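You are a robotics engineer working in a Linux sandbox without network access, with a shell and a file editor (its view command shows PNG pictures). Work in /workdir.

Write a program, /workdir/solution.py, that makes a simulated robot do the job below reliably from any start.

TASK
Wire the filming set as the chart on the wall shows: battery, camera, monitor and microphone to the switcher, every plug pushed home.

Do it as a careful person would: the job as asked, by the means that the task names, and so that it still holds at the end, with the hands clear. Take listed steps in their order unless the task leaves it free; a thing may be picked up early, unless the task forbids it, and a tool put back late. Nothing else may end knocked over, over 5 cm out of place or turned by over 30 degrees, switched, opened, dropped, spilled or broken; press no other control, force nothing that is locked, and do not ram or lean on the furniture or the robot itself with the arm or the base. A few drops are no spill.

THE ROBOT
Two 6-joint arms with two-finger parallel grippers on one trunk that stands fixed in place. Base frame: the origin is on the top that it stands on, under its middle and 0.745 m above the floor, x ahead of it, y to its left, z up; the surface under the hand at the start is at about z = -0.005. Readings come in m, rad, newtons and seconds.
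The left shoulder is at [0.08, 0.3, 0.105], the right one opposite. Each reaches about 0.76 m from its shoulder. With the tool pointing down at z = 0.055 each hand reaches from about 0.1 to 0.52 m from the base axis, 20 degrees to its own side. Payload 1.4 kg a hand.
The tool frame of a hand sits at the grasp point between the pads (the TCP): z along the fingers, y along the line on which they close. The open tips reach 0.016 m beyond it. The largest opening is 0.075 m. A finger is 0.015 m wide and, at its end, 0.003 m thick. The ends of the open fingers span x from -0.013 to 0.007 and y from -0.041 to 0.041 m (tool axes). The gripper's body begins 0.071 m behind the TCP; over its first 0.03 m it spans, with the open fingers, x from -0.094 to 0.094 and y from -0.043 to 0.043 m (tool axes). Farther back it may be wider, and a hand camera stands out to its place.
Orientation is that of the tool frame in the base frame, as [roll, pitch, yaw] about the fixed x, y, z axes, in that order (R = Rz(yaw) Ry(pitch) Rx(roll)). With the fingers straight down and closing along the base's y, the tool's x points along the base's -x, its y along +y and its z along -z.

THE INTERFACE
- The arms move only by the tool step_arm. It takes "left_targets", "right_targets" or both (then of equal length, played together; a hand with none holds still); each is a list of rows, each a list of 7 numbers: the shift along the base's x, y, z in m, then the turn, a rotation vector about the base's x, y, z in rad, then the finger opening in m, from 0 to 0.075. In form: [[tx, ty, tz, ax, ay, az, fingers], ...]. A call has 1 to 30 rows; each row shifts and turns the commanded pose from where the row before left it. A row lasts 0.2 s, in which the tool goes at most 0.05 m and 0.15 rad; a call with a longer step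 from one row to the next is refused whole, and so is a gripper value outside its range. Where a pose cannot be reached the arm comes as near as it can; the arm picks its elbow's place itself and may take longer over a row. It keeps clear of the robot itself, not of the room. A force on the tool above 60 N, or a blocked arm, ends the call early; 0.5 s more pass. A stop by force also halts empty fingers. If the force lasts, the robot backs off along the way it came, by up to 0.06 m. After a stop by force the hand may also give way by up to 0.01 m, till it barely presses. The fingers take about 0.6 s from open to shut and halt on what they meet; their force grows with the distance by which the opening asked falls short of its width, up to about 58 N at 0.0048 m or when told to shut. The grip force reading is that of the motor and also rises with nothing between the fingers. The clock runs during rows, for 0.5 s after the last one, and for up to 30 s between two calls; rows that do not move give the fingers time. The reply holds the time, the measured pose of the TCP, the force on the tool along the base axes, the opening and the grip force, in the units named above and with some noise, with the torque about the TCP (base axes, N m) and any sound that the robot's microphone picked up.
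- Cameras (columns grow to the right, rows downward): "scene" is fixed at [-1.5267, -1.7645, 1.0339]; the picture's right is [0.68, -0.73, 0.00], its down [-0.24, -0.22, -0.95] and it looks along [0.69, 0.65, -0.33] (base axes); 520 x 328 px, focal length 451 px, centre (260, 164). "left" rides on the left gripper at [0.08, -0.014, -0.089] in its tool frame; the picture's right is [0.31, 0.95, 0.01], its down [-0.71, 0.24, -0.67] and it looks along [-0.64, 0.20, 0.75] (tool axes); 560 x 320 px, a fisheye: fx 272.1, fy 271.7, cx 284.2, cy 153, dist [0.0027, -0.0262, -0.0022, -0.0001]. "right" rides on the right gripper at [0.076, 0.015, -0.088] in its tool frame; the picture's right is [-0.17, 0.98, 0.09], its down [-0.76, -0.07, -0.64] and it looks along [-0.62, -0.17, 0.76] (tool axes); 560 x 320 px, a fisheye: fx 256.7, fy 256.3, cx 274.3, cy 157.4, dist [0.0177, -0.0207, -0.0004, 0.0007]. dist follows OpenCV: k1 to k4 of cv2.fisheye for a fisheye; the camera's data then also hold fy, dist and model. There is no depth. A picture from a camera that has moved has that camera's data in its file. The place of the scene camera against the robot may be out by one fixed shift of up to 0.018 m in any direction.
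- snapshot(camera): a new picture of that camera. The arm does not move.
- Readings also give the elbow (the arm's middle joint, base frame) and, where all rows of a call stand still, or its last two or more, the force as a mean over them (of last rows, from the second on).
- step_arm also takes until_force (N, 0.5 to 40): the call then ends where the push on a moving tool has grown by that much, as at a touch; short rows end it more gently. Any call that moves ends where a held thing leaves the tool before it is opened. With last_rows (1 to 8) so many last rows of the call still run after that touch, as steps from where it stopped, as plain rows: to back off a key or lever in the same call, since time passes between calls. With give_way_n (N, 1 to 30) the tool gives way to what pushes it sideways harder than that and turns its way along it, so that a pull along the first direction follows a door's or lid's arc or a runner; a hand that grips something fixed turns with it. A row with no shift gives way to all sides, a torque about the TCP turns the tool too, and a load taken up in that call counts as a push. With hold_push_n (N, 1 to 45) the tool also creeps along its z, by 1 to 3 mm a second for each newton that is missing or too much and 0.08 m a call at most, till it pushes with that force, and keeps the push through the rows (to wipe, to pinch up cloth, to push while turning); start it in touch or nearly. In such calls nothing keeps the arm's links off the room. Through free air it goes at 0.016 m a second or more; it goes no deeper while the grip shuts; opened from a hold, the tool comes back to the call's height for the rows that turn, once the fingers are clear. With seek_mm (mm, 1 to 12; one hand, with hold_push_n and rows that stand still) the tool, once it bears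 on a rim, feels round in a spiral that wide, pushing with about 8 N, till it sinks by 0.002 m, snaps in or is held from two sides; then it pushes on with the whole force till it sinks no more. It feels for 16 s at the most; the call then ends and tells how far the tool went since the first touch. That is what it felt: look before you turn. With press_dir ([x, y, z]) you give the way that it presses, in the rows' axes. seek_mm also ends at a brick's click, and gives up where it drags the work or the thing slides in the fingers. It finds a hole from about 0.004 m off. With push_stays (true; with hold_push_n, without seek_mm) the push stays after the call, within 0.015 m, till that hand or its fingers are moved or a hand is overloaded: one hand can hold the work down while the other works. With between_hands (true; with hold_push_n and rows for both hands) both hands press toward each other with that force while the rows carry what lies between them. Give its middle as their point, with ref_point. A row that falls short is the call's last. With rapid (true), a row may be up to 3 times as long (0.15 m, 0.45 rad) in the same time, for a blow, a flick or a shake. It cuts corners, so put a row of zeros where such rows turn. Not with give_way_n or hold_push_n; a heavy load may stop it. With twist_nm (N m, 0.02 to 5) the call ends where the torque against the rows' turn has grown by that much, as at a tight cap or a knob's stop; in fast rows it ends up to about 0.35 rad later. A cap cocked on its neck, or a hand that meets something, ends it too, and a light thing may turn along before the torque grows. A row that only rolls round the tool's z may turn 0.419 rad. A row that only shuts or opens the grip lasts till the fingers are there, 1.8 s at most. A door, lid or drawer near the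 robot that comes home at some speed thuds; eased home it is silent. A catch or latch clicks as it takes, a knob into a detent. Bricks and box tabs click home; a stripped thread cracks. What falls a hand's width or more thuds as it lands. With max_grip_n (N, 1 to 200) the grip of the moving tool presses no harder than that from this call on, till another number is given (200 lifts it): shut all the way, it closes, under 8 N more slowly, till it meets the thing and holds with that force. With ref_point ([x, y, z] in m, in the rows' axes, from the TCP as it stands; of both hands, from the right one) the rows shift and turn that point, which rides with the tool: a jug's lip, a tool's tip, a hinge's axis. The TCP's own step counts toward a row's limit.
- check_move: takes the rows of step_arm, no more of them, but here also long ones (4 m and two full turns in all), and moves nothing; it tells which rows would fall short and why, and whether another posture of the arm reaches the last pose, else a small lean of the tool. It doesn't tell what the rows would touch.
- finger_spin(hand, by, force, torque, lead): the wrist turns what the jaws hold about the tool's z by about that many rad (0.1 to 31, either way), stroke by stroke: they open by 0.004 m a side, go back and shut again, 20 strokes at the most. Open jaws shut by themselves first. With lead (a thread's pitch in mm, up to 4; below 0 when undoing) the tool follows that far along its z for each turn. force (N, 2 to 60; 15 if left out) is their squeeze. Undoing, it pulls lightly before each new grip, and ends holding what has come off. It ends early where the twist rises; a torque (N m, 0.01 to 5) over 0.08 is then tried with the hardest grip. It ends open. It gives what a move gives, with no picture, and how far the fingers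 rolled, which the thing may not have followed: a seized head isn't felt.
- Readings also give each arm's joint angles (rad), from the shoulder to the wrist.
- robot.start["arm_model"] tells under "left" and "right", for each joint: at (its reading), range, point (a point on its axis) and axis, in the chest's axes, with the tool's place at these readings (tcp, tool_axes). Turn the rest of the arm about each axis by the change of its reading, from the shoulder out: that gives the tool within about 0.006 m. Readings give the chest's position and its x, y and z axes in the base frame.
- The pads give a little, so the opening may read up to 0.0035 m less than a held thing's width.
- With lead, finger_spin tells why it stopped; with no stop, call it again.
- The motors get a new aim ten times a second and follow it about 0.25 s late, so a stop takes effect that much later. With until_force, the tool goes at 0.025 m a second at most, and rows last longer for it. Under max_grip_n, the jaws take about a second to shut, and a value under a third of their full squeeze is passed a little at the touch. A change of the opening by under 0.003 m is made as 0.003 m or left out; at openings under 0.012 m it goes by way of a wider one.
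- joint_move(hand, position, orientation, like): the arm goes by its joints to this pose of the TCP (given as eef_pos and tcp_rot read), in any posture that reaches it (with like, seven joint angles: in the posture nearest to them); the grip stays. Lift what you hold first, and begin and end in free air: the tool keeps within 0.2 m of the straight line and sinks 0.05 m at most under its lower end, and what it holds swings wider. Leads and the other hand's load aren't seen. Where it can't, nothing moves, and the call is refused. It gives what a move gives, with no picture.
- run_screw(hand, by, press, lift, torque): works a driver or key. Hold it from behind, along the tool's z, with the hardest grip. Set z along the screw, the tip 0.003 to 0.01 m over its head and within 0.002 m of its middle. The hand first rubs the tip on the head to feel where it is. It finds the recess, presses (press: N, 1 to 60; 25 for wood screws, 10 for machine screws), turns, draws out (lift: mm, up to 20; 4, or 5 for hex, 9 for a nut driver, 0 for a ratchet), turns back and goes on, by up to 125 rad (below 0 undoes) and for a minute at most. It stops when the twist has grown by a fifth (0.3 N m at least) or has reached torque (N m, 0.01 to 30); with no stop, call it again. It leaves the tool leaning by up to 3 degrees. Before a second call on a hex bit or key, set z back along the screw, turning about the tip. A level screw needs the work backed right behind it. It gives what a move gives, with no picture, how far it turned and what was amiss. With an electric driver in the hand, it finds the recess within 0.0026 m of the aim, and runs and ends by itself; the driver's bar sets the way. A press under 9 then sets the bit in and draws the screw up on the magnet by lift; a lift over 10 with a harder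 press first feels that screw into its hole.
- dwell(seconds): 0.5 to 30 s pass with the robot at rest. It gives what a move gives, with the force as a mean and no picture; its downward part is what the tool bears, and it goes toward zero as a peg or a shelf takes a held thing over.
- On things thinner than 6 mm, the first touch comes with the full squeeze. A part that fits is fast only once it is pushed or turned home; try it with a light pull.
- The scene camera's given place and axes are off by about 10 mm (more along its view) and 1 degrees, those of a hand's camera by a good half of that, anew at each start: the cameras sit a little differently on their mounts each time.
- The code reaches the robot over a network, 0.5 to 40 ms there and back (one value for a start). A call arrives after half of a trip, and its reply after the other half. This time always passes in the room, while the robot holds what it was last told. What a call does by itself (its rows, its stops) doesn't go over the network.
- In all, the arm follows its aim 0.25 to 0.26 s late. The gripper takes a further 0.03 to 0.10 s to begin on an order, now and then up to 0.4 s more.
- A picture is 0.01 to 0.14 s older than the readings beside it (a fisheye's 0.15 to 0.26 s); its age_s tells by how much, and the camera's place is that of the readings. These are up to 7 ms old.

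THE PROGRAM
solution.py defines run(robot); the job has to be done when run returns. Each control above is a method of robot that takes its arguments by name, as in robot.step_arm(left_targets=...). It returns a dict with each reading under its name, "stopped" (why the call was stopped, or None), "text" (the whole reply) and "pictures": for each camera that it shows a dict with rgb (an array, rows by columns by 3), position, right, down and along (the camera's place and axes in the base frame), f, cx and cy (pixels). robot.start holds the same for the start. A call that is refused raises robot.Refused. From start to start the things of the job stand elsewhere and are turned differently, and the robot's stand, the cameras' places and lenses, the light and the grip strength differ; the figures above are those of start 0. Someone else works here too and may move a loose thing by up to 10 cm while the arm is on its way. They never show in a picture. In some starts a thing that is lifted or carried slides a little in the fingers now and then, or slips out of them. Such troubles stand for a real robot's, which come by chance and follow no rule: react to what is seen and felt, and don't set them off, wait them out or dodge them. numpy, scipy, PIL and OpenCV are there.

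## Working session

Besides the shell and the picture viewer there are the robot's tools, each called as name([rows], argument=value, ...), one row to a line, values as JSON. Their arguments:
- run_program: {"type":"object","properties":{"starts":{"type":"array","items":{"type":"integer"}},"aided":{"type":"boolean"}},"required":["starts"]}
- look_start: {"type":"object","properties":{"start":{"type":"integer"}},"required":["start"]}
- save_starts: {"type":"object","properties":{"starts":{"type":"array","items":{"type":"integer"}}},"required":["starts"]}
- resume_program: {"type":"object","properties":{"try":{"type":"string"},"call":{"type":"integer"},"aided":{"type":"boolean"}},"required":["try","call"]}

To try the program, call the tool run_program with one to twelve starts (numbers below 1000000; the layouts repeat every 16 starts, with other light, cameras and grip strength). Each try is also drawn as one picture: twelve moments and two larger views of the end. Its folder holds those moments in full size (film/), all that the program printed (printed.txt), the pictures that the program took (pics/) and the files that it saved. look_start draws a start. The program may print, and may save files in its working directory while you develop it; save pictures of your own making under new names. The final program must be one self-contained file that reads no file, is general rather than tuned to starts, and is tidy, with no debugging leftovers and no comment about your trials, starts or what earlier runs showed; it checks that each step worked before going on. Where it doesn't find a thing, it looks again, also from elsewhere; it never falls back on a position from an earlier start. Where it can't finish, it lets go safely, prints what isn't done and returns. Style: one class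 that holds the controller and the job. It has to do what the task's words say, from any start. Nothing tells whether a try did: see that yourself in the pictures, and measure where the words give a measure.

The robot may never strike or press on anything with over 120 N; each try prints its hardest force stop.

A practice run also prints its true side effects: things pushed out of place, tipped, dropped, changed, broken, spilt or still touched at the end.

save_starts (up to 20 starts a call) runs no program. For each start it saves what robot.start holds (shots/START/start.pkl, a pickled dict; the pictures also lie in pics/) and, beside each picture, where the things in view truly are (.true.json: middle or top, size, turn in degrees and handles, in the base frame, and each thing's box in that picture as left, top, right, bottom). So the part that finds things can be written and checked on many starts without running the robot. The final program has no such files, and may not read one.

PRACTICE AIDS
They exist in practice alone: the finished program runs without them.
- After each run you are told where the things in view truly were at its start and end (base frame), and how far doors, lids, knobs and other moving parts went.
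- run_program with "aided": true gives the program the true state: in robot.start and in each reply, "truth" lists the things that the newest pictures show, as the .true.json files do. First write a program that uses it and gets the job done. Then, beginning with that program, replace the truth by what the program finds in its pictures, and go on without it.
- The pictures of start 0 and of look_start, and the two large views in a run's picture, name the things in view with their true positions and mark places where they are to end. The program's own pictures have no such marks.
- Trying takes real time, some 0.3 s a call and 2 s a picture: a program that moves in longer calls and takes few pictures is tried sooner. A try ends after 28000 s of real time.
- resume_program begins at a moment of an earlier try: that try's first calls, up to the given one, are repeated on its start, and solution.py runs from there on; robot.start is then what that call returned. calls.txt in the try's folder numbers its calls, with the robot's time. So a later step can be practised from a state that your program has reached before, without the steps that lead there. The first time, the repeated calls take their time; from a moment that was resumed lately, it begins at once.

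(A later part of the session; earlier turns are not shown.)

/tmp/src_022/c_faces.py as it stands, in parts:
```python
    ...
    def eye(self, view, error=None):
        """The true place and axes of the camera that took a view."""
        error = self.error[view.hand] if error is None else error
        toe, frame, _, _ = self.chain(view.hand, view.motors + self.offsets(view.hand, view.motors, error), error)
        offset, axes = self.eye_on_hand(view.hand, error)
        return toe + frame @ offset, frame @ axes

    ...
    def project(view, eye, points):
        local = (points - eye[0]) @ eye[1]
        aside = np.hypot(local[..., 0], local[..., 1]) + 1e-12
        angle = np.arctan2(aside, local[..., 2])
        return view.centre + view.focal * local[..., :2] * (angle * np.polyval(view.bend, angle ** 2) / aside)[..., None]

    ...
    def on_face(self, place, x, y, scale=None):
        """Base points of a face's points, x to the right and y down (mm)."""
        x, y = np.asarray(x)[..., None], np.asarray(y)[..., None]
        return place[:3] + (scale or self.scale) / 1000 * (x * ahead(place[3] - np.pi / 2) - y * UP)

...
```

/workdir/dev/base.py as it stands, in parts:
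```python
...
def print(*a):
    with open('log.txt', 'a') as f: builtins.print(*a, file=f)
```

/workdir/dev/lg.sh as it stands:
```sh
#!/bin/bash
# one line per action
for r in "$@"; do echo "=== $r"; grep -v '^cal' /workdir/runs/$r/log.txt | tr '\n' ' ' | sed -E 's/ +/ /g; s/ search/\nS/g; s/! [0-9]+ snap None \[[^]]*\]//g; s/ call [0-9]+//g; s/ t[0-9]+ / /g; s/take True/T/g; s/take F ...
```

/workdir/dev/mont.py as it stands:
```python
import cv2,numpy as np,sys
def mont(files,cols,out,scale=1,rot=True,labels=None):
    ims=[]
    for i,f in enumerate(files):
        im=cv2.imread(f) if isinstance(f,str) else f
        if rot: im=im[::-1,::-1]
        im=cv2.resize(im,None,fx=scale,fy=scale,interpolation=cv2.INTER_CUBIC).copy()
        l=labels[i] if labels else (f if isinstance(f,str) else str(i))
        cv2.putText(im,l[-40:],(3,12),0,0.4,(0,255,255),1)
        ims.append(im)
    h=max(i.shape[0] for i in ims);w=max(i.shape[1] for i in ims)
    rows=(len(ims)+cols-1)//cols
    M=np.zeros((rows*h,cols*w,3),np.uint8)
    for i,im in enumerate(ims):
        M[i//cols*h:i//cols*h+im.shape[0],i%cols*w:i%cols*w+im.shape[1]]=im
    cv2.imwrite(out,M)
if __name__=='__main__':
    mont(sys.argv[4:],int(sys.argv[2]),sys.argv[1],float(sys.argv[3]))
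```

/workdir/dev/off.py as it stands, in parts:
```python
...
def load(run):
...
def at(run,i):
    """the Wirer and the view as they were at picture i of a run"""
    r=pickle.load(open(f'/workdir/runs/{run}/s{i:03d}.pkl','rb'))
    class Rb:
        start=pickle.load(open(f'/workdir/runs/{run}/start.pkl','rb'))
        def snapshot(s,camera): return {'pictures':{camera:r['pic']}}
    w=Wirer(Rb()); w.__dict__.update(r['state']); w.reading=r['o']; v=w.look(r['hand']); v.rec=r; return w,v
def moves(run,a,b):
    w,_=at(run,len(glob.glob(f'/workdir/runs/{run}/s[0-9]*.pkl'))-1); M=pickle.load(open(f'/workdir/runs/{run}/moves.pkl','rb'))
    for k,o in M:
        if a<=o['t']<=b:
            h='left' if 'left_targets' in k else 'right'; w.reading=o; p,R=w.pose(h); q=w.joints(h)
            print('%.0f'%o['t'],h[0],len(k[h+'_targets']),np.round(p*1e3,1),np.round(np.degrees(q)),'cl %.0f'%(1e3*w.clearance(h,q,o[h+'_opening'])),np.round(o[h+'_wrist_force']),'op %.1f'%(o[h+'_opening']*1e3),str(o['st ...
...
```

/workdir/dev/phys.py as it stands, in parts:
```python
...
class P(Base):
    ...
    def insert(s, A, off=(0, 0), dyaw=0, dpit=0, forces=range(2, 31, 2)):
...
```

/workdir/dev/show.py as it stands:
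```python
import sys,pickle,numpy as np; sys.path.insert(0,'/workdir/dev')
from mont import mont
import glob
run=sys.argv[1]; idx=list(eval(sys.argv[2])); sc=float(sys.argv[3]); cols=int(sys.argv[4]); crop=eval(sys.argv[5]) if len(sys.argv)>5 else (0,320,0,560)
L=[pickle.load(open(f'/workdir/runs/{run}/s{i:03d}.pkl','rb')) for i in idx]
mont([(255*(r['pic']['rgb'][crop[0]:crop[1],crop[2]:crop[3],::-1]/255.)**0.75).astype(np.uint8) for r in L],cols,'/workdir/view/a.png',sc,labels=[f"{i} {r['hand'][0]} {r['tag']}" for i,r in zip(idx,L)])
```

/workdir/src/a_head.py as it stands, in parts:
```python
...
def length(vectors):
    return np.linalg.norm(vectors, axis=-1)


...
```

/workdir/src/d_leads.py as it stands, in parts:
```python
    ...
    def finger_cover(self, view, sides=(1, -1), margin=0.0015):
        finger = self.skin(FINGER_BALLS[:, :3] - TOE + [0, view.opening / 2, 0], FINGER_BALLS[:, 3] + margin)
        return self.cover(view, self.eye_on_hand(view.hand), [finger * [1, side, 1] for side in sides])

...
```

run_program(starts=[3,4,5,6,7,8,9,12,13,14], aided=true)

```text
start 3: the program ran to its end; ended at 1294 s after 671 calls; force stops 0; side effects: none; picture: runs/027_start3/film.png
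truly, at the start (base frame, m): yellow lead middle [0.238, 0.065, -0.006]; yellow plug middle [0.207, 0.288, -0.002], turned 32.0 degrees; yellow plug middle [0.232, -0.166, -0.002], turned 180.0 degrees; red lead middle [0.258, 0.171, -0.006]; red plug middle [0.254, 0.392, -0.002], turned 1.0 degrees; red plug middle [0.262, -0.05, -0.002], turned -179.0 degrees; white lead middle [0.334, -0.067, -0.006]; white plug middle [0.311, 0.15, -0.002], turned 21.0 degrees; white plug middle [0.311, -0.286, -0.002], turned 174.0 degrees; blue lead middle [0.377, 0.032, -0.006]; blue plug middle [0.359, 0.251, -0.002], turned 3.0 degrees; blue plug middle [0.396, -0.188, -0.002], turned -173.0 degrees; camera middle [0.471, 0.242, 0.065], turned -87.0 degrees; monitor middle [0.498, -0.175, 0.089], turned -86.0 degrees; microphone middle [0.464, -0.351, 0.097], turned -82.0 degrees; battery middle [0.4, 0.395, 0.066], turned -103.0 degrees
truly, at the end (base frame, m): yellow lead middle [0.239, 0.065, -0.006]; yellow plug middle [0.207, 0.288, -0.002], turned 32.0 degrees; yellow plug middle [0.231, -0.165, -0.002], turned 178.0 degrees; red lead middle [0.267, 0.13, 0.009]; red plug middle [0.396, 0.236, 0.032], turned -85.0 degrees; red plug middle [0.34, 0.026, 0.032], turned -73.0 degrees; white lead middle [0.315, -0.075, -0.006]; white plug middle [0.288, 0.143, -0.002], turned 17.0 degrees; white plug middle [0.31, -0.296, -0.002], turned 176.0 degrees; blue lead middle [0.308, -0.008, 0.005]; blue plug middle [0.165, 0.104, 0.002], turned -152.0 degrees; blue plug middle [0.418, -0.165, 0.032], turned -95.0 degrees; battery middle [0.446, 0.35, 0.066], turned -85.0 degrees; fountain crown middle [0.422, 0.511, 0.005], turned -96.0 degrees; camera middle [0.473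, 0.242, 0.065], turned -86.0 degrees; microphone middle [0.496, -0.33, 0.097], turned -85.0 degrees
Not plugged in: battery, 12 V
Not plugged in: switcher, 12 V
Not plugged in: switcher, OUT
Not plugged in: microphone, SOUND
Not plugged in: switcher, MIC

start 4: the program ran to its end; ended at 1325 s after 715 calls; force stops 0; side effects: none; picture: runs/027_start4/film.png
truly, at the start (base frame, m): yellow lead middle [0.137, 0.085, -0.002]; yellow plug middle [0.224, 0.289, 0.002], turned -22.0 degrees; yellow plug middle [0.158, -0.132, 0.002], turned -152.0 degrees; red lead middle [0.299, 0.082, -0.002]; red plug middle [0.345, 0.297, 0.001], turned -1.0 degrees; red plug middle [0.224, -0.125, 0.001], turned 152.0 degrees; white lead middle [0.249, -0.129, -0.001]; white plug middle [0.257, -0.349, 0.002], turned 177.0 degrees; blue lead middle [0.317, 0.0, -0.002]; blue plug middle [0.416, 0.181, 0.001], turned -49.0 degrees; blue plug middle [0.32, -0.213, 0.001], turned -168.0 degrees; battery middle [0.47, 0.348, 0.069], turned -147.0 degrees; microphone middle [0.375, -0.394, 0.099], turned -95.0 degrees; monitor middle [0.44, -0.258, 0.092], turned -100.0 degrees; camera middle [0.506, 0.182, 0.068], turned -90.0 degrees; small fountain tier middle [0.38, 0.447, 0.01], turned -59.0 degrees
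truly, at the end (base frame, m): yellow lead middle [0.287, -0.228, 0.025]; yellow plug middle [0.404, -0.091, 0.036], turned -99.0 degrees; yellow plug middle [0.352, -0.4, 0.036], turned -100.0 degrees; red lead middle [0.312, 0.1, 0.013]; red plug middle [0.43, 0.181, 0.035], turned -90.0 degrees; red plug middle [0.409, -0.009, 0.035], turned -99.0 degrees; white lead middle [0.344, 0.202, 0.019]; white plug middle [0.465, 0.312, 0.037], turned -97.0 degrees; white plug middle [0.423, 0.072, 0.036], turned -99.0 degrees; blue lead middle [0.315, -0.086, 0.03]; blue plug middle [0.402, -0.048, 0.035], turned -102.0 degrees; blue plug middle [0.368, -0.247, 0.036], turned -99.0 degrees; microphone middle [0.419, -0.411, 0.099], turned -100.0 degrees; small fountain tier middle [0.38, 0.447, 0.01], turned -59.0 degrees; monitor middle [0.445, -0.259, 0.092], turned -100.0 degrees; fountain crown middle [0.502, 0.491, 0.009], turned -145.0 degrees

start 5: the program ran to its end; ended at 1115 s after 665 calls; force stops 2, the hardest at 95 N; side effects: none; picture: runs/027_start5/film.png
truly, at the start (base frame, m): yellow lead middle [0.213, 0.098, -0.007]; yellow plug middle [0.2, 0.325, -0.003], turned -3.0 degrees; yellow plug middle [0.267, -0.126, -0.003], turned -166.0 degrees; red lead middle [0.271, 0.198, -0.007]; red plug middle [0.238, 0.409, -0.004], turned -19.0 degrees; red plug middle [0.28, -0.021, -0.004], turned -174.0 degrees; white lead middle [0.327, 0.05, -0.007]; white plug middle [0.306, 0.268, -0.003], turned 2.0 degrees; white plug middle [0.338, -0.169, -0.003], turned 177.0 degrees; blue lead middle [0.339, 0.13, -0.006]; blue plug middle [0.317, 0.337, -0.004], turned -25.0 degrees; blue plug middle [0.404, -0.081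, -0.004], turned -172.0 degrees; microphone middle [0.513, -0.226, 0.096], turned -111.0 degrees; switcher middle [0.497, 0.153, 0.03], turned -83.0 degrees; camera middle [0.449, 0.358, 0.064], turned -90.0 degrees; monitor middle [0.523, -0.07, 0.088], turned -83.0 degrees
truly, at the end (base frame, m): yellow lead middle [0.213, 0.098, -0.007]; yellow plug middle [0.2, 0.325, -0.003], turned -3.0 degrees; yellow plug middle [0.267, -0.127, -0.003], turned -165.0 degrees; red lead middle [0.33, -0.009, 0.011]; red plug middle [0.425, 0.115, 0.032], turned -86.0 degrees; red plug middle [0.447, -0.08, 0.032], turned -82.0 degrees; white lead middle [0.326, 0.051, -0.007]; white plug middle [0.296, 0.269, -0.003], turned 9.0 degrees; white plug middle [0.338, -0.169, -0.003], turned 177.0 degrees; blue lead middle [0.263, 0.251, 0.006]; blue plug middle [0.201, 0.431, -0.001], turned -17.0 degrees; blue plug middle [0.416, 0.162, 0.028], turned -100.0 degrees; small fountain tier middle [0.272, 0.585, 0.005], turned -128.0 degrees; camera middle [0.446, 0.339, 0.064], turned -83.0 degrees; battery middle [0.44, 0.487, 0.065], turned -82.0 degrees; large fountain tier middle [0.188, 0.736, 0.009], turned -81.0 degrees
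Not plugged in: battery, 12 V
Not plugged in: switcher, 12 V
Not plugged in: camera, VIDEO
Not plugged in: microphone, SOUND
Not plugged in: switcher, MIC

start 6: the program ran to its end; ended at 1291 s after 676 calls; force stops 0; side effects: none; picture: runs/027_start6/film.png
truly, at the start (base frame, m): yellow lead middle [0.183, 0.027, -0.005]; yellow plug middle [0.142, 0.248, -0.001], turned 33.0 degrees; yellow plug middle [0.154, -0.202, -0.001], turned 174.0 degrees; red lead middle [0.286, 0.115, -0.005]; red plug middle [0.233, 0.324, -0.002], turned 26.0 degrees; red plug middle [0.251, -0.092, -0.002], turned 166.0 degrees; white lead middle [0.392, -0.054, -0.005]; white plug middle [0.43, 0.159, -0.001], turned -16.0 degrees; white plug middle [0.342, -0.257, -0.001], turned 154.0 degrees; blue lead middle [0.367, 0.129, -0.003]; blue plug middle [0.351, 0.339, -0.002], turned -28.0 degrees; blue plug middle [0.378, -0.09, -0.001], turned 171.0 degrees; camera middle [0.502, 0.28, 0.068], turned -96.0 degrees; microphone middle [0.462, -0.332, 0.101], turned -93.0 degrees; battery middle [0.533, 0.409, 0.069], turned -74.0 degrees; monitor middle [0.472, -0.172, 0.093], turned -103.0 degrees
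truly, at the end (base frame, m): yellow lead middle [0.333, -0.152, 0.024]; yellow plug middle [0.434, 0.008, 0.035], turned -96.0 degrees; yellow plug middle [0.395, -0.327, 0.035], turned -94.0 degrees; red lead middle [0.313, -0.038, 0.011]; red plug middle [0.427, 0.051, 0.034], turned -95.0 degrees; red plug middle [0.403, -0.171, 0.035], turned -96.0 degrees; white lead middle [0.386, -0.054, -0.004]; white plug middle [0.43, 0.159, -0.001], turned -17.0 degrees; white plug middle [0.341, -0.263, -0.001], turned 163.0 degrees; blue lead middle [0.336, 0.193, 0.011]; blue plug middle [0.455, 0.286, 0.035], turned -97.0 degrees; blue plug middle [0.433, 0.094, 0.034], turned -95.0 degrees; small fountain tier middle [0.356, 0.583, 0.006], turned -144.0 degrees; microphone middle [0.466, -0.332, 0.101], turned -94.0 degrees; battery middle [0.521, 0.39, 0.069], turned -94.0 degrees; monitor middle [0.483, -0.18, 0.093], turned -96.0 degrees
Not plugged in: battery, 12 V
Not plugged in: switcher, 12 V

start 7: the program ran to its end; ended at 891 s after 499 calls; force stops 0; side effects: none; picture: runs/027_start7/film.png
truly, at the start (base frame, m): yellow lead middle [0.196, -0.007, 0.0]; yellow plug middle [0.148, -0.226, 0.004], turned -179.0 degrees; red lead middle [0.346, -0.012, 0.001]; red plug middle [0.289, 0.153, 0.004], turned -15.0 degrees; red plug middle [0.408, -0.2, 0.004], turned 165.0 degrees; white lead middle [0.282, -0.136, 0.001]; white plug middle [0.308, 0.078, 0.005], turned -17.0 degrees; white plug middle [0.294, -0.356, 0.004], turned -178.0 degrees; blue lead middle [0.328, -0.023, 0.002]; blue plug middle [0.336, 0.179, 0.004], turned 21.0 degrees; blue plug middle [0.33, -0.239, 0.004], turned -170.0 degrees; battery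 middle [0.41, 0.288, 0.071], turned -85.0 degrees; monitor middle [0.507, -0.263, 0.094], turned -87.0 degrees; camera middle [0.471, 0.163, 0.07], turned -93.0 degrees; small fountain tier middle [0.345, 0.403, 0.013], turned -98.0 degrees; microphone middle [0.463, -0.446, 0.102], turned -44.0 degrees
truly, at the end (base frame, m): yellow lead middle [0.353, -0.265, 0.025]; yellow plug middle [0.435, -0.108, 0.039], turned -87.0 degrees; yellow plug middle [0.453, -0.421, 0.039], turned -88.0 degrees; red lead middle [0.321, 0.067, 0.018]; red plug middle [0.407, 0.164, 0.038], turned -92.0 degrees; red plug middle [0.422, -0.027, 0.038], turned -86.0 degrees; white lead middle [0.308, 0.165, 0.016]; white plug middle [0.404, 0.28, 0.039], turned -86.0 degrees; white plug middle [0.418, 0.055, 0.038], turned -87.0 degrees; blue lead middle [0.331, -0.161, 0.014]; blue plug middle [0.424, -0.068, 0.038], turned -86.0 degrees; blue plug middle [0.435, -0.267, 0.038], turned -87.0 degrees; small fountain tier middle [0.345, 0.403, 0.013], turned -98.0 degrees; large fountain tier middle [0.238, 0.599, 0.016], turned -34.0 degrees; battery middle [0.482, 0.284, 0.071], turned -87.0 degrees; fountain crown middle [0.467, 0.446, 0.011], turned -91.0 degrees

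start 8: the program ran to its end; ended at 1039 s after 599 calls; force stops 0; side effects: none; picture: runs/027_start8/film.png
truly, at the start (base frame, m): yellow lead middle [0.248, -0.018, -0.003]; yellow plug middle [0.173, 0.2, 0.001], turned 24.0 degrees; yellow plug middle [0.272, -0.245, 0.001], turned 176.0 degrees; red lead middle [0.289, 0.04, -0.002]; red plug middle [0.259, 0.255, 0.0], turned 12.0 degrees; red plug middle [0.237, -0.162, 0.001], turned 149.0 degrees; white lead middle [0.305, -0.046, 0.0]; white plug middle [0.352, 0.168, 0.001], turned -20.0 degrees; white plug middle [0.309, -0.265, 0.001], turned 178.0 degrees; blue lead middle [0.359, 0.075, -0.003]; blue plug middle [0.313, 0.28, 0.0], turned 44.0 degrees; blue plug middle [0.391, -0.142, 0.0], turned -162.0 degrees; camera middle [0.439, 0.31, 0.07], turned -48.0 degrees; microphone middle [0.443, -0.328, 0.102], turned -147.0 degrees; battery middle [0.412, 0.442, 0.071], turned -52.0 degrees; monitor middle [0.487, -0.171, 0.094], turned -86.0 degrees
truly, at the end (base frame, m): yellow lead middle [0.317, -0.181, 0.021]; yellow plug middle [0.41, -0.02, 0.037], turned -86.0 degrees; yellow plug middle [0.405, -0.332, 0.037], turned -80.0 degrees; red lead middle [0.278, 0.16, 0.021]; red plug middle [0.382, 0.247, 0.036], turned -85.0 degrees; red plug middle [0.394, 0.064, 0.037], turned -87.0 degrees; white lead middle [0.274, 0.242, 0.022]; white plug middle [0.373, 0.359, 0.036], turned -84.0 degrees; white plug middle [0.389, 0.149, 0.036], turned -87.0 degrees; blue lead middle [0.303, -0.062, 0.012]; blue plug middle [0.397, 0.021, 0.036], turned -85.0 degrees; blue plug middle [0.407, -0.176, 0.036], turned -88.0 degrees; small fountain tier middle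 [0.225, 0.513, 0.009], turned -138.0 degrees; large fountain tier middle [0.202, 0.641, 0.013], turned -57.0 degrees; battery middle [0.453, 0.366, 0.071], turned -85.0 degrees; camera middle [0.461, 0.255, 0.07], turned -85.0 degrees

start 9: the program ran to its end; ended at 953 s after 539 calls; force stops 0; side effects: none; picture: runs/027_start9/film.png
truly, at the start (base frame, m): yellow lead middle [0.141, -0.155, -0.005]; yellow plug middle [0.157, 0.066, -0.001], turned -22.0 degrees; yellow plug middle [0.145, -0.381, -0.001], turned 168.0 degrees; red lead middle [0.227, 0.109, -0.005]; red plug middle [0.272, 0.302, -0.001], turned -32.0 degrees; red plug middle [0.187, -0.077, -0.001], turned 117.0 degrees; white lead middle [0.263, -0.009, -0.005]; white plug middle [0.301, 0.207, -0.001], turned -12.0 degrees; white plug middle [0.251, -0.231, -0.001], turned 179.0 degrees; blue lead middle [0.319, -0.016, -0.005]; blue plug middle [0.404, 0.188, -0.001], turned -28.0 degrees; blue plug middle [0.273, -0.233, -0.001], turned 172.0 degrees; battery middle [0.512, 0.287, 0.071], turned -65.0 degrees; monitor middle [0.392, -0.303, 0.095], turned -105.0 degrees; small fountain tier middle [0.448, 0.389, 0.008], turned -82.0 degrees; microphone middle [0.299, -0.421, 0.104], turned -157.0 degrees
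truly, at the end (base frame, m): yellow lead middle [0.19, -0.167, 0.005]; yellow plug middle [0.363, -0.136, 0.036], turned -105.0 degrees; yellow plug middle [0.147, -0.36, -0.001], turned -172.0 degrees; red lead middle [0.285, 0.044, 0.012]; red plug middle [0.4, 0.139, 0.036], turned -100.0 degrees; red plug middle [0.374, -0.049, 0.035], turned -101.0 degrees; white lead middle [0.311, 0.173, 0.015]; white plug middle [0.428, 0.252, 0.036], turned -102.0 degrees; white plug middle [0.398, 0.037, 0.035], turned -105.0 degrees; blue lead middle [0.241, -0.147, 0.011]; blue plug middle [0.364, -0.089, 0.036], turned -108.0 degrees; blue plug middle [0.312, -0.281, 0.036], turned -106.0 degrees; microphone middle [0.337, -0.43, 0.104], turned -98.0 degrees; monitor middle [0.392, -0.303, 0.095], turned -105.0 degrees; small fountain tier middle [0.448, 0.389, 0.008], turned -82.0 degrees; large fountain tier middle [0.459, 0.529, 0.011], turned -130.0 degrees
Not plugged in: microphone, SOUND

start 12: the program ran to its end; ended at 1342 s after 685 calls; force stops 0; side effects: none; picture: runs/027_start12/film.png
truly, at the start (base frame, m): yellow lead middle [0.236, -0.094, -0.002]; yellow plug middle [0.199, 0.131, 0.002], turned 18.0 degrees; yellow plug middle [0.229, -0.321, 0.002], turned -175.0 degrees; red lead middle [0.315, 0.061, 0.001]; red plug middle [0.268, 0.271, 0.001], turned 28.0 degrees; red plug middle [0.326, -0.153, 0.003], turned 178.0 degrees; white lead middle [0.348, -0.087, 0.001]; white plug middle [0.315, 0.124, 0.003], turned -1.0 degrees; white plug middle [0.408, -0.297, 0.002], turned -178.0 degrees; blue lead middle [0.357, 0.06, -0.002]; blue plug middle [0.357, 0.275, 0.001], turned 10.0 degrees; blue plug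 middle [0.389, -0.133, 0.001], turned -156.0 degrees; battery middle [0.357, 0.38, 0.068], turned -90.0 degrees; camera middle [0.434, 0.249, 0.067], turned -87.0 degrees; microphone middle [0.542, -0.329, 0.099], turned -107.0 degrees; monitor middle [0.537, -0.168, 0.091], turned -80.0 degrees
truly, at the end (base frame, m): yellow lead middle [0.37, -0.184, 0.02]; yellow plug middle [0.448, -0.024, 0.036], turned -80.0 degrees; yellow plug middle [0.48, -0.328, 0.036], turned -81.0 degrees; red lead middle [0.287, 0.144, 0.014]; red plug middle [0.358, 0.245, 0.036], turned -87.0 degrees; red plug middle [0.424, 0.055, 0.036], turned -81.0 degrees; white lead middle [0.288, 0.02, 0.01]; white plug middle [0.412, 0.135, 0.036], turned -80.0 degrees; white plug middle [0.335, -0.16, 0.002], turned -147.0 degrees; blue lead middle [0.351, -0.111, 0.014]; blue plug middle [0.432, 0.015, 0.035], turned -81.0 degrees; blue plug middle [0.461, -0.183, 0.035], turned -77.0 degrees; small fountain tier middle [0.305, 0.483, 0.01], turned -139.0 degrees; battery middle [0.43, 0.363, 0.068], turned -80.0 degrees; camera middle [0.434, 0.249, 0.067], turned -87.0 degrees; large fountain tier middle [0.217, 0.692, 0.014], turned -25.0 degrees
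Not plugged in: battery, 12 V

start 13: the program ran to its end; ended at 1119 s after 652 calls; force stops 0; side effects: none; picture: runs/027_start13/film.png
truly, at the start (base frame, m): yellow lead middle [0.203, -0.178, -0.005]; yellow plug middle [0.136, 0.046, -0.001], turned 18.0 degrees; yellow plug middle [0.254, -0.404, -0.001], turned -165.0 degrees; red lead middle [0.217, -0.047, -0.004]; red plug middle [0.236, 0.174, -0.002], turned 2.0 degrees; red plug middle [0.181, -0.266, -0.002], turned 169.0 degrees; white lead middle [0.307, -0.021, -0.005]; white plug middle [0.33, 0.196, -0.001], turned 14.0 degrees; white plug middle [0.243, -0.232, -0.001], turned 166.0 degrees; blue lead middle [0.347, 0.059, -0.004]; blue plug middle [0.35, 0.263, -0.002], turned -47.0 degrees; blue plug middle [0.321, -0.147, -0.002], turned 141.0 degrees; battery middle [0.522, 0.318, 0.07], turned -130.0 degrees; monitor middle [0.431, -0.277, 0.095], turned -97.0 degrees; camera middle [0.502, 0.159, 0.069], turned -99.0 degrees; microphone middle [0.377, -0.451, 0.103], turned -158.0 degrees
truly, at the end (base frame, m): yellow lead middle [0.282, -0.243, 0.026]; yellow plug middle [0.395, -0.094, 0.036], turned -101.0 degrees; yellow plug middle [0.339, -0.398, 0.036], turned -106.0 degrees; red lead middle [0.286, -0.158, 0.027]; red plug middle [0.392, -0.049, 0.035], turned -99.0 degrees; red plug middle [0.35, -0.266, 0.036], turned -98.0 degrees; white lead middle [0.327, 0.205, 0.016]; white plug middle [0.448, 0.291, 0.036], turned -99.0 degrees; white plug middle [0.414, 0.08, 0.035], turned -99.0 degrees; blue lead middle [0.3, 0.084, 0.012]; blue plug middle [0.42, 0.172, 0.035], turned -99.0 degrees; blue plug middle [0.398, -0.007, 0.035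], turned -97.0 degrees; small fountain tier middle [0.34, 0.455, 0.007], turned -157.0 degrees; microphone middle [0.408, -0.419, 0.103], turned -107.0 degrees; monitor middle [0.431, -0.277, 0.095], turned -97.0 degrees; large fountain tier middle [0.366, 0.651, 0.011], turned -53.0 degrees

start 14: the program ran to its end; ended at 738 s after 435 calls; force stops 0; side effects: none; picture: runs/027_start14/film.png
truly, at the start (base frame, m): yellow lead middle [0.18, -0.107, 0.0]; yellow plug middle [0.3, -0.302, 0.004], turned -159.0 degrees; red lead middle [0.242, 0.121, 0.0]; red plug middle [0.18, 0.332, 0.004], turned 17.0 degrees; red plug middle [0.325, -0.085, 0.004], turned -158.0 degrees; white lead middle [0.36, -0.057, 0.002]; white plug middle [0.276, 0.147, 0.004], turned 20.0 degrees; white plug middle [0.426, -0.267, 0.004], turned -165.0 degrees; blue lead middle [0.319, 0.105, 0.0]; blue plug middle [0.275, 0.322, 0.004], turned 11.0 degrees; blue plug middle [0.351, -0.114, 0.004], turned -175.0 degrees; camera middle [0.437, 0.281, 0.073], turned -75.0 degrees; battery middle [0.391, 0.4, 0.074], turned -79.0 degrees; monitor middle [0.522, -0.153, 0.097], turned -80.0 degrees; microphone middle [0.531, -0.324, 0.105], turned -48.0 degrees; small fountain tier middle [0.309, 0.525, 0.012], turned -42.0 degrees
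truly, at the end (base frame, m): yellow lead middle [0.343, -0.186, 0.023]; yellow plug middle [0.391, -0.019, 0.04], turned -77.0 degrees; yellow plug middle [0.482, -0.312, 0.04], turned -81.0 degrees; red lead middle [0.302, -0.092, 0.017]; red plug middle [0.371, 0.02, 0.04], turned -77.0 degrees; red plug middle [0.443, -0.166, 0.04], turned -81.0 degrees; white lead middle [0.229, 0.243, 0.02]; white plug middle [0.313, 0.384, 0.04], turned 103.0 degrees; white plug middle [0.344, 0.145, 0.041], turned 104.0 degrees; blue lead middle [0.262, 0.133, 0.018]; blue plug middle [0.359, 0.26, 0.039], turned -77.0 degrees; blue plug middle [0.362, 0.06, 0.04], turned -73.0 degrees; battery middle [0.391, 0.4, 0.074], turned -79.0 degrees; small fountain tier middle [0.309, 0.525, 0.012], turned -42.0 degrees; camera middle [0.437, 0.281, 0.073], turned -75.0 degrees; large fountain tier middle [0.209, 0.625, 0.016], turned -99.0 degrees
```

```bash
cd /workdir; cat > dev/lg2.sh <<'E'
#!/bin/bash
# shorter still
/workdir/dev/lg.sh "$@" | sed -E 's/ sight1\[[^]]*\]//g; s/ #[0-9]+ q0\.[5-9][0-9](\[[^]]*\]<[^>]*>)?//g; s/T \[[^]]*\] shut(\[[^]]*\]) <[^>]*>\[[0-9]+\]/T\1/; s/push [^ ]+ [^ ]+ [^ ]+ [^ ]+ SNAP ([0-9]+)\[[^F]*F\[[^]]*\]/SNAP\1/; s/\.\. //; s/ +/ /g; s/; the commanded pose is now the( measured)?//g'
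E
chmod +x dev/lg2.sh; dev/lg2.sh 027_start3 027_start5 | cut -c1-330
```

```text
=== 027_start3

S #28 DO STAND battery [-176 382]<-18> [-136 316]<0> shut[11.1] ~ battery [400 395 -13] [446 350 5]
S #33 right blue [389 -184] <-76> <0 37> monitor c3.7 T[20.2] ! 121 stopped in row 5 right hand: the arm was blocked hand on something outside; the comman [push, push, press, press] push [-2.2 -0.3 -2.1]<-1 -1> 24[2.5 4.9 6.3][-1.1 1.1 2.6]<-1 -4>F[-2 1 0] after [-13.2 1.1 5.7] true [-10.1 0.6 1.9]<-1 -1> sight0[0.0 0.0 0.0] -
S #43 right blue [396 -192] <-22> <0 37> monitor c3.1 T[19.0] SNAP24 SEATED
S #47 b[352 229]<91>0.91 left blue [352 229] <91> <-180 32> to [170 100]<118> c3.2 T[18.9] - ~ switcher [435 45 6] [408 26 20]
S #49 b[173 96]<157>0.89 right blue [173 96] <157> <0 37> OUT c0.7 T[19.6] sight0[0.0 0.0 0.0] - NO TRAVEL #51 left [161 381 220] [197 293 146] <-23 -35 119 93 28 -83> at [161 381 220] look_at NO TRAVEL #52 left [182 442 146] [172 542 146] <77 5 90 98 -26 119> at [182 442 146] look_at NO TRAVEL #52 left [182 442 146] [209 173 14
S #55 b[178 94]<124>0.93 right blue [178 94] <124> <0 37> OUT c2.7 F -
S #66 b[182 102]<133>0.98 DO STAND microphone [-177 -387]<3> [-141 -364]<0> shut[33.2] ~ microphone [464 -351 8] [496 -330 5]
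S #77 b[181 101]<132>0.99 right blue [181 101] <132> <0 32> to [170 80]<120> c4.6 T[22.4] -
S #79 b[165 83]<108>R0.93 right blue [184 51] <132> <0 32> cord to [187 103]<115> c6.1 T[3.1] -
S #81 b[188 135]<74>R0.95 left blue [188 101] <106> <-180 3> cord to [186 106]<115> c6.1 T[2.6] -
S #86 left red [253 393] <87> <0 43> camera c4.9 T[19.4] SNAP16 SEATED
S #90 r[267 -69]<-78>1.00 b[186 143]<99>0.98 right blue [186 143] <99> <0 37> OUT c2.7 F [-0.2 -1.1 -1.4] shut[21.3] -
S #92 r[268 -72]<-94>0.97 b[186 146]<91>0.86 left red [268 -72] <-94> <0 37> IN 2 c2.8 T[18.9] SNAP16 SEATED ~ switcher [408 26 20] [421 31 19]
S #97 b[148 115]<93>R0.92 right blue [148 115] <93> <0 32> to [200 160]<109> c5.5 T[11.7] -
S #99 b[172 113]<122>0.94 right blue [172 113] <122> <0 37> OUT c2.7 T[18.5] -
S #101 b[184 117]<89>R0.95 left blue [184 117] <89> <-180 3> to [170 140]<115> c4.9 T[11.6] NO TRAVEL #102 left [184 116 53] [170 140 38] <-85 36 105 93 39 -67> at [184 116 53] lay_down -
S #112 b[179 118]<96>R0.94 right blue [179 118] <96> <0 37> OUT c5.7 T[11.6] -
S #114 b[180 122]<95>R0.93 left blue [196 92] <143> <-180 3> cord to [186 106]<115> c6.3 T[3.2] -
S #117 b[180 134]<93>R0.93 right blue [189 96] <117> <0 32> cord to [188 101]<115> c6.3 F -
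S #119 right blue [180 132] <86> <0 32> to [170 140]<115> c4.9 T[11.2] -
S #130 left blue [178 123] <93> <-180 3> to [170 140]<115> c5.0 T[11.2] -
S #132 left blue [200 81] <137> <-180 3> cord to [189 101]<115> c6.8 T[2.6] -
S #137 right blue [191 100] <113> <0 32> cord to [188 102]<115> c6.3 T[2.7] -
S #139 right blue [185 140] <87> <0 32> to [170 140]<115> c4.9 T[11.2] -
S #150 left blue [176 124] <103> <-180 3> to [170 140]<116> c5.2 T[11.6] - END seated 3 calls 671 pics 151 t 1294 real 1716 
=== 027_start5

S #25 DO STAND battery [-117 314]<81> [-140 346]<1> shut[11.2] ~ battery [414 509 88] [440 487 8]
S #28 DO STAND microphone [-157 -332]<-25> [-139 -368]<0> shut[33.5] ~ microphone [513 -226 -21] [534 -228 4]
S #33 left blue [317 339] <70> <0 43> camera c3.6 T[19.2] SNAP14 SEATED ~ camera [449 358 0] [473 358 0]
S #37 b[371 8]<-55>0.97 left blue [371 8] <-55> <0 37> IN 2 c0.9 T[19.2] SNAP12 SEATED
S #41 left red [279 -25] <-71> <0 37> monitor c5.1 T[19.0] SNAP10 SEATED
S #45 r[244 262]<68>1.00 left red [244 262] <68> <0 37> OUT c5.6 T[19.2] ! 246 stopped in row 5 left hand: the arm was blocked [push, push, press, press] #46 q0.44 #47 q0.45[-3.7 0.6 -5.4]<-1 -0> push [-0.3 1.6 2.2]<3 5> 28[-5.7 10.7 -6.0][-5.7 8.6 -4.3]<0 4>F[-0 -0 -0] after [-19.1 5.6 -3.1] true [-15.8 9.9 1.0]<2 7> ! 269 stop
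S #62 r[241 256]<65>1.00 left red [241 256] <65> <0 37> OUT c0.8 NO TRAVEL #62 left [253 126 117] [229 231 43] <-29 -20 135 66 22 -94> at [205 200 46] take F - NO TRAVEL #62 left [205 200 46] [220 100 120] <-46 4 98 77 0 -31> at [246 130 116] look_at
S #63 r[241 256]<63>1.00 left red [241 256] <63> <-180 3> to [230 220]<110> c2.9 NO TRAVEL #63 left [246 130 116] [243 259 43] <-26 -20 136 64 -2 91> at [242 218 45] take F - NO TRAVEL #63 left [242 218 45] [220 100 120] <-46 4 98 77 0 -31> at [224 141 113] look_at ~ switcher [485 146 13] [468 139 10] ~ camera [463 340 32] [451 
S #73 r[245 261]<67>1.00 left red [245 261] <67> <0 37> OUT c0.8 T[19.2] SNAP8 SEATED ! 427 stopped in row 6 right hand: the arm was blocked [push, push, press, press] push [8.5 0.6 1.3]<0 1> 28[-1.7 -1.3 1.3][8.4 -0.4 0.4]<0 -1>F[-3 2 7] PRESS_HOME #78 monitor False shut[19.2] ! 458 stopped in row 7 left hand: the arm was block
S #83 b[351 282]<25>0.95 left blue [351 282] <25> <0 43> camera c0.5 T[19.0] sight0[0.0 0.0 0.0] - NO TRAVEL #87 left [237 536 140] [226 635 140] <71 30 59 100 -27 111> at [237 536 140] look_at
S #89 b[353 284]<22>0.95 DO STAND camera [-148 171]<26> [-148 201]<-0> shut[59.0] ~ camera [451 336 34] [446 339 7]
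S #92 b[352 285]<18>0.94 left blue [352 285] <18> <0 43> camera c0.5 T[19.2] -
S #95 left blue [355 290] <20> <0 43> camera c0.5 T[19.2] -
S #107 left blue [365 293] <20> <0 43> camera c0.5 T[19.0] -
S #110 left blue [333 280] <47> <0 32> cord to [319 229]<45> c5.6 T[2.2] -
S #112 left blue [337 251] <43> <0 32> cord to [213 425]<110> c4.6 F [-0.0 0.3 1.5] shut[0.3] -
S #114 left blue [342 257] <40> <0 32> cord to [185 427]<114> c4.1 T[2.5] -
S #125 left blue [207 438] <70> <0 3> to [170 460]<114> c3.5 T[19.2] - END seated 3 calls 665 pics 126 t 1115 real 1846 
```

```bash
cd /workdir; python dev/show.py 027_start3 "[45,46,47,48,49,50]" 0.8 3; python - <<'E'
import sys; sys.path.insert(0,'/workdir/dev')
from off import *
t=at('027_start3',46)[0].reading['t']; moves('027_start3',t-6,t+18)
for i in (44,45,46,47):
    w,v=at('027_start3',i); print(i,[(t['name'],t['centre'],t.get('yaw')) for t in v.rec['truth'] if t['name'] in('switcher','monitor','camera')])
E
```

```text
326 r 8 [ 419.  -180.2   27.1] [ 21.   7. 123.  15. -10.  14.] cl -8 [-2.  3.  2.] op 18.7 
328 r 2 [ 418.8 -179.8   27. ] [ 21.   7. 123.  15. -10.  15.] cl -8 [ 0. -0.  2.] op 30.8 
329 r 4 [ 410.6 -188.    73.8] [ 21.   1. 118.  26. -12.  14.] cl 19 [-0.  1. -2.] op 30.8 
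332 r 10 [221.4 -99.7 120.3] [45.  6. 98. 76. -0. 29.] cl 131 [-0. -0. -1.] op 75.0 
336 r 14 [ 159.8 -381.7  219.5] [-42. -45. 110.  80.   4.  -5.] cl 98 [ 0.  1. -1.] op 75.0 
341 l 24 [350.1 248.6  50.4] [ -8.   1. 115.  61. -19.  81.] cl 9 [-0.  0.  1.] op 37.6 
343 l 4 [356.9 238.7  12.9] [ -2.   3. 124.  47. -31.  79.] cl -6 [-0.  0.  1.] op 37.6 
344 l 2 [356.4 238.6  12.1] [ -2.   3. 124.  47. -31.  78.] cl -7 [-0.  0.  0.] op 37.6 
345 l 2 [355.5 238.4  13. ] [ -2.   3. 124.  47. -31.  78.] cl -6 [ 1.  0. -1.] op 37.6 
348 l 11 [355.3 236.9  -9.5] [ -2.   5. 127.  42. -31.  79.] cl -8 [-1. -0.  1.] op 37.6 stopped in row 11 (left hand): the force on the tool changed
348 l 2 [356.4 235.3  -8.6] [ -3.   5. 127.  42. -31.  78.] cl -6 [ 0. -0. -0.] op 37.6 
350 l 2 [356.3 235.4  -8.6] [ -3.   5. 127.  42. -31.  78.] cl -5 [-0.  0.  2.] op 18.9 
44 [('monitor', [0.502, -0.174, 0.089], -87.0), ('switcher', [0.435, 0.045, 0.032], -84.0)]
45 [('monitor', [0.502, -0.174, 0.089], -87.0), ('switcher', [0.435, 0.045, 0.032], -84.0)]
46 [('switcher', [0.435, 0.045, 0.032], -84.0), ('monitor', [0.503, -0.174, 0.089], -86.0)]
47 [('camera', [0.471, 0.242, 0.065], -87.0), ('switcher', [0.435, 0.045, 0.032], -84.0)]
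```

View /workdir/view/a.png

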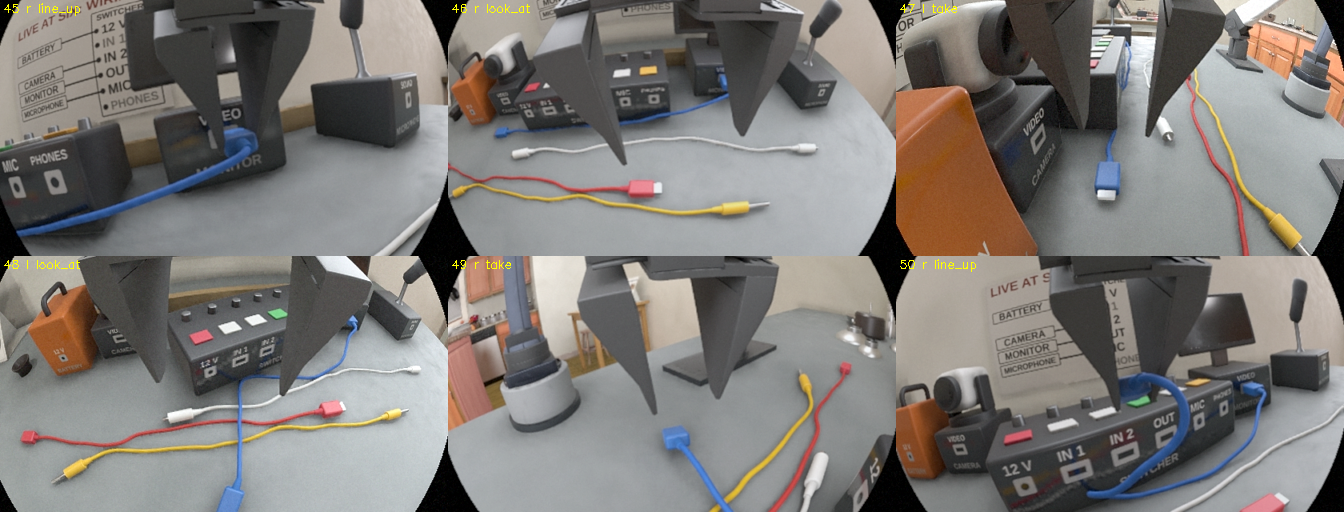

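```bash
cd /workdir; cat > /tmp/t.py <<'E'
import sys; sys.path.insert(0,'/workdir/dev')
from off import *
from mont import mont
w,_=at('027_start3',30); I=[];L=[]
for x in (-120,120):
    P=w.on_face(w.gear['switcher'],x,38); C=[]
    for i in list(range(33))+[46,47]:
        v=at('027_start3',i)[1]; e=w.eye(v); p=w.project(v,e,P)
        if 40<p[0]<520 and 30<p[1]<295 and not w.finger_cover(v)[int(p[1]),int(p[0])]: C.append((length(P-e[0])-(i==47),i,v,p))
    for r,i,v,p in sorted(C,key=lambda c:c[0])[:3]:
        I.append(cv2.resize(np.uint8(255*(cv2.getRectSubPix(v.rgb,(110,70),p)[...,::-1]/255).clip(0,1)**.55),None,fx=4,fy=4,interpolation=cv2.INTER_CUBIC)); L.append(f'{x} #{i}')
mont(I,3,'/workdir/view/a.png',1,labels=L)
print([t for t in at('027_start3',46)[1].rec['truth'] if t['name'] in('switcher','monitor')])
E
python /tmp/t.py
```

```text
[{'name': 'switcher', 'centre': [0.435, 0.045, 0.032], 'size': [0.254, 0.122, 0.079], 'yaw': -84.0, 'tilt': 1, 'foot_top_z': [-0.009, 0.073]}, {'name': 'monitor', 'centre': [0.503, -0.174, 0.089], 'size': [0.155, 0.122, 0.194], 'yaw': -86.0, 'tilt': 0, 'foot_top_z': [-0.008, 0.186]}]
```

View /workdir/view/a.png

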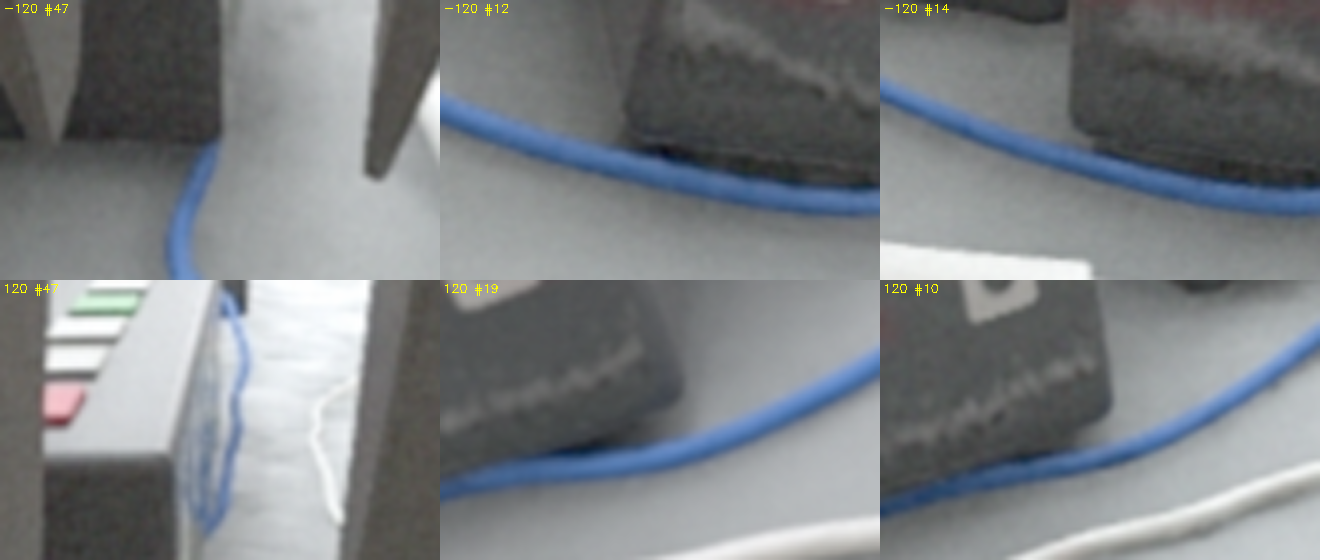

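```bash
cd /workdir; cat > dev/tilt.py <<'E'
import pickle,glob,sys
for run in sorted(sum((glob.glob('/workdir/runs/'+p+'*') for p in sys.argv[1].split(',')),[])):
    last={}; o=[]
    for i,f in enumerate(sorted(glob.glob(run+'/s[0-9]*.pkl'))):
        for t in pickle.load(open(f,'rb'))['truth']:
            if t['name'] in('switcher','monitor','camera','battery','microphone'):
                x=round(1e3*(t['foot_top_z'][1]-t['foot_top_z'][0]-t['size'][2])); b=t['tilt']>0 or x>1
                if b!=last.get(t['name'],False): o.append('%s#%d:%d/%d'%(t['name'][:3],i,t['tilt'],x))
                last[t['name']]=b
    print(run.split('/')[-1],*o)
E
python dev/tilt.py 022,027; dev/lg2.sh 027_start6 027_start9 027_start12 | cut -c1-300
```

```text
022_start0
022_start1
022_start10
022_start11
022_start15
022_start2
022_start3 swi#1:1/3 swi#47:0/-1
022_start8
027_start12
027_start13
027_start14
027_start3 swi#1:1/3 swi#50:0/-1
027_start4 mic#55:7/8 mic#56:0/0
027_start5
027_start6
027_start7
027_start8
027_start9
=== 027_start6

S #26 DO STAND battery [-130 344]<20> [-142 345]<0> shut[11.4] ~ battery [533 409 16] [521 390 -4]
S #32 left blue [352 342] <56> <0 43> camera c3.7 T[19.5] SNAP24 SEATED ~ camera [502 280 -6] [535 276 -6]
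S #37 b[366 -62]<-67>0.96 left blue [366 -62] <-67> <0 37> IN 2 c1.1 T[19.6] SNAP18 SEATED ~ switcher [495 66 -6] [511 64 -6]
S #46 left red [250 -87] <-99> <0 37> monitor c7.6 T[19.6] push [-7.0 0.3 0.2]<0 -1> 28[28.0 -2.0 1.9][4.4 -0.5 0.4]<-8 -5>F[-22 -1 3] after [5.9 -0.1 0.9] true [5.1 -1.0 1.3]<-3 -3> ~ monitor [472 -172 -13] [460 -168 -14] after [6.0 0.3 0.7] true [4.0 0.2 0.8]<2 -4> push [4.0 0.2 0.8]<2 -4> 24[37.4
S #54 r[243 215]<101>0.97 right red [243 215] <101> <0 37> OUT c0.8 T[19.9] SNAP16 SEATED
S #60 left yellow [153 -187] <-96> <0 32> to [290 -240]<-37> c10.0 T[12.2] -
S #67 right yellow [293 -246] <-46> <0 37> microphone c5.6 T[12.0] SNAP24 SEATED
S #71 y[163 19]<98>0.99 right yellow [163 19] <98> <0 37> MIC c0.8 T[12.2] SNAP24 SEATED
S #84 w[428 170]<65>0.89 w[343 -261]<-109>0.69
S #94 w[431 173]<76>0.92 w[343 -262]<-109>0.67
S #104 w[429 170]<65>0.91 w[343 -262]<-109>0.67
S #114 w[432 172]<73>0.93 w[342 -262]<-110>0.71
S #124 w[428 167]<63>0.89 w[343 -262]<-109>0.67
S #134 w[432 172]<72>0.92 w[343 -262]<-109>0.68
S #144 w[428 166]<61>0.91 w[343 -261]<-109>0.73
S #154 w[431 172]<71>0.90
S #164 w[429 169]<67>0.91 w[342 -261]<-109>0.70
S #174 w[431 173]<72>0.91 w[343 -262]<-107>0.69
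S #184 w[426 168]<69>0.90 w[343 -260]<-106>0.68
S #194 w[432 172]<72>0.90 w[343 -262]<-109>0.67 END seated 6 calls 676 pics 194 t 1291 real 1534 
=== 027_start9

S #25 DO STAND battery [-145 349]<38> [-151 337]<0> shut[11.8] ~ battery [512 287 25] [509 234 -13]
S #32 DO STAND microphone [-168 -292]<-54> [-145 -354]<0> shut[35.3] NO TRAVEL #32 right [299 -436 229] [167 -296 145] <28 -34 118 100 -28 99> at [299 -436 229] look_at NO TRAVEL #32 right [299 -436 229] [128 -441 145] <-80 -28 116 90 29 -84> at [299 -436 229] look_at NO TRAVEL #32 right [299 -436 2
S #36 left red [271 302] <68> <0 43> camera c5.6 T[20.1] SNAP8 SEATED
S #40 r[186 -101]<-128>0.99 left red [186 -101] <-128> <0 37> IN 2 c0.7 T[20.1] SNAP10 SEATED
S #49 left white [303 210] <78> <0 3> to [320 320]<49> c7.1 T[12.5] -
S #56 left white [326 326] <57> <0 43> battery c4.7 T[12.5] SNAP8 SEATED
S #60 w[230 -63]<-84>0.91 left white [230 -63] <-84> <0 43> 12 V c0.7 T[12.5] SNAP8 SEATED
S #69 right blue [279 -175] <-87> <-180 3> cord to [187 -316]<-78> c9.3 T[3.0] -
S #73 right blue [183 -374] <-90> <0 37> monitor c4.2 T[20.1] SNAP10 SEATED
S #77 b[329 45]<48>0.99 left blue [329 45] <48> <0 37> OUT c0.7 T[20.1] SNAP8 SEATED
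S #86 y[152 51]<67>1.01 y[146 -373]<-101>0.99 right yellow [146 -373] <-101> <0 3> to [200 -400]<-79> c9.7 NO TRAVEL #86 right [222 -201 120] [148 -364 47] <-53 -33 141 71 -1 48> at [148 -362 97] take F -
S #89 y[147 -374]<-102>0.99 y[152 57]<66>0.99 right yellow [152 57] <66> <0 37> MIC c11.0 T[12.2] SNAP12 SEATED
S #95 y[148 -389]<-78>1.00 left yellow [146 -213] <-114> <0 32> cord to [153 -162]<-66> c9.0 T[1.9] -
S #100 y[147 -348]<100>0.93
S #103 y[145 -353]<-79>1.00 NO TRAVEL #112 right [220 -338 120] [240 -340 120] <-22 -12 112 80 0 43> at [220 -338 120] look_at
S #113 y[145 -352]<-81>1.00
S #114 y[146 -330]<-87>0.85
S #117 y[145 -352]<-80>1.00
S #118 y[147 -346]<105>0.92 NO TRAVEL #127 right [219 -337 122] [240 -340 120] <-22 -12 112 80 0 43> at [219 -337 122] look_at
S #128 y[145 -352]<-81>1.00
S #131 y[145 -352]<-81>1.00
S #132 y[147 -349]<-75>0.94
S #135 y[145 -351]<-79>1.00 NO TRAVEL #144 right [219 -337 120] [240 -340 120] <-22 -12 112 80 0 43> at [219 -337 120] look_at
S #145 y[145 -352]<-80>1.00 END seated 7 calls 539 pics 145 t 954 real 1135 
=== 027_start12

S #23 DO STAND battery [-210 369]<-10> [-139 328]<-0> shut[10.9] ~ battery [357 380 0] [430 363 10]
S #29 DO STAND microphone [-145 -340]<-28> [-142 -355]<-0> shut[32.5] ~ microphone [542 -329 -17] [545 -318 10]
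S #32 right blue [390 -134] <-59> <0 37> monitor c4.4 T[18.7] SNAP6 SEATED
S #36 b[344 132]<77>0.96 right blue [342 93] <89> <0 32> cord to [274 39]<109> c3.8 T[2.1] -
S #38 b[260 86]<93>0.99 right blue [260 86] <93> <0 37> OUT c0.7 T[18.5] SNAP8 SEATED
S #43 right yellow [231 -317] <-84> <0 37> microphone c6.4 T[12.0] SNAP8 SEATED
S #47 y[227 -8]<102>0.98 right yellow [227 -8] <102> <0 37> MIC c0.7 T[12.0] SNAP10 SEATED
S #60 left red [287 239] <114> <-180 3> cord to [244 339]<69> c9.3 T[2.1] -
S #63 left red [244 374] <85> <0 43> camera c4.7 T[18.7] SNAP8 SEATED
S #68 r[301 -54]<-88>0.95 left red [299 -13] <-84> <0 32> cord to [185 42]<-109> c4.0 T[3.4] -
S #71 r[163 -17]<-107>1.00 left red [163 -17] <-107> <0 37> IN 2 c4.7 T[19.5] SNAP8 SEATED
S #84 w[288 185]<46>1.00 w[230 622]<-91>0.81 left white [288 185] <46> <0 37> 12 V c9.2 T[11.7] SNAP6 SEATED
S #97 w[231 622]<-97>0.80 left white [233 672] <-93> <-180 3> cord to [218 327]<78> c9.2 F [1.8 -2.2 25.2] -
S #108 w[306 456]<-111>0.94 left white [306 456] <-111> <-180 3> to [260 360]<73> c7.5 F -
S #119
S #129
S #139
S #149 w[305 456]<-114>0.95 left white [300 495] <-34> <0 32> cord to [221 338]<78> c7.2 F -
S #160
S #170
S #180
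S #190
S #200 w[230 621]<-100>0.78 left white [230 621] <-100> <-180 3> to [260 360]<72> c9.2 F -
S #212 END seated 7 calls 685 pics 212 t 1342 real 1508 
```

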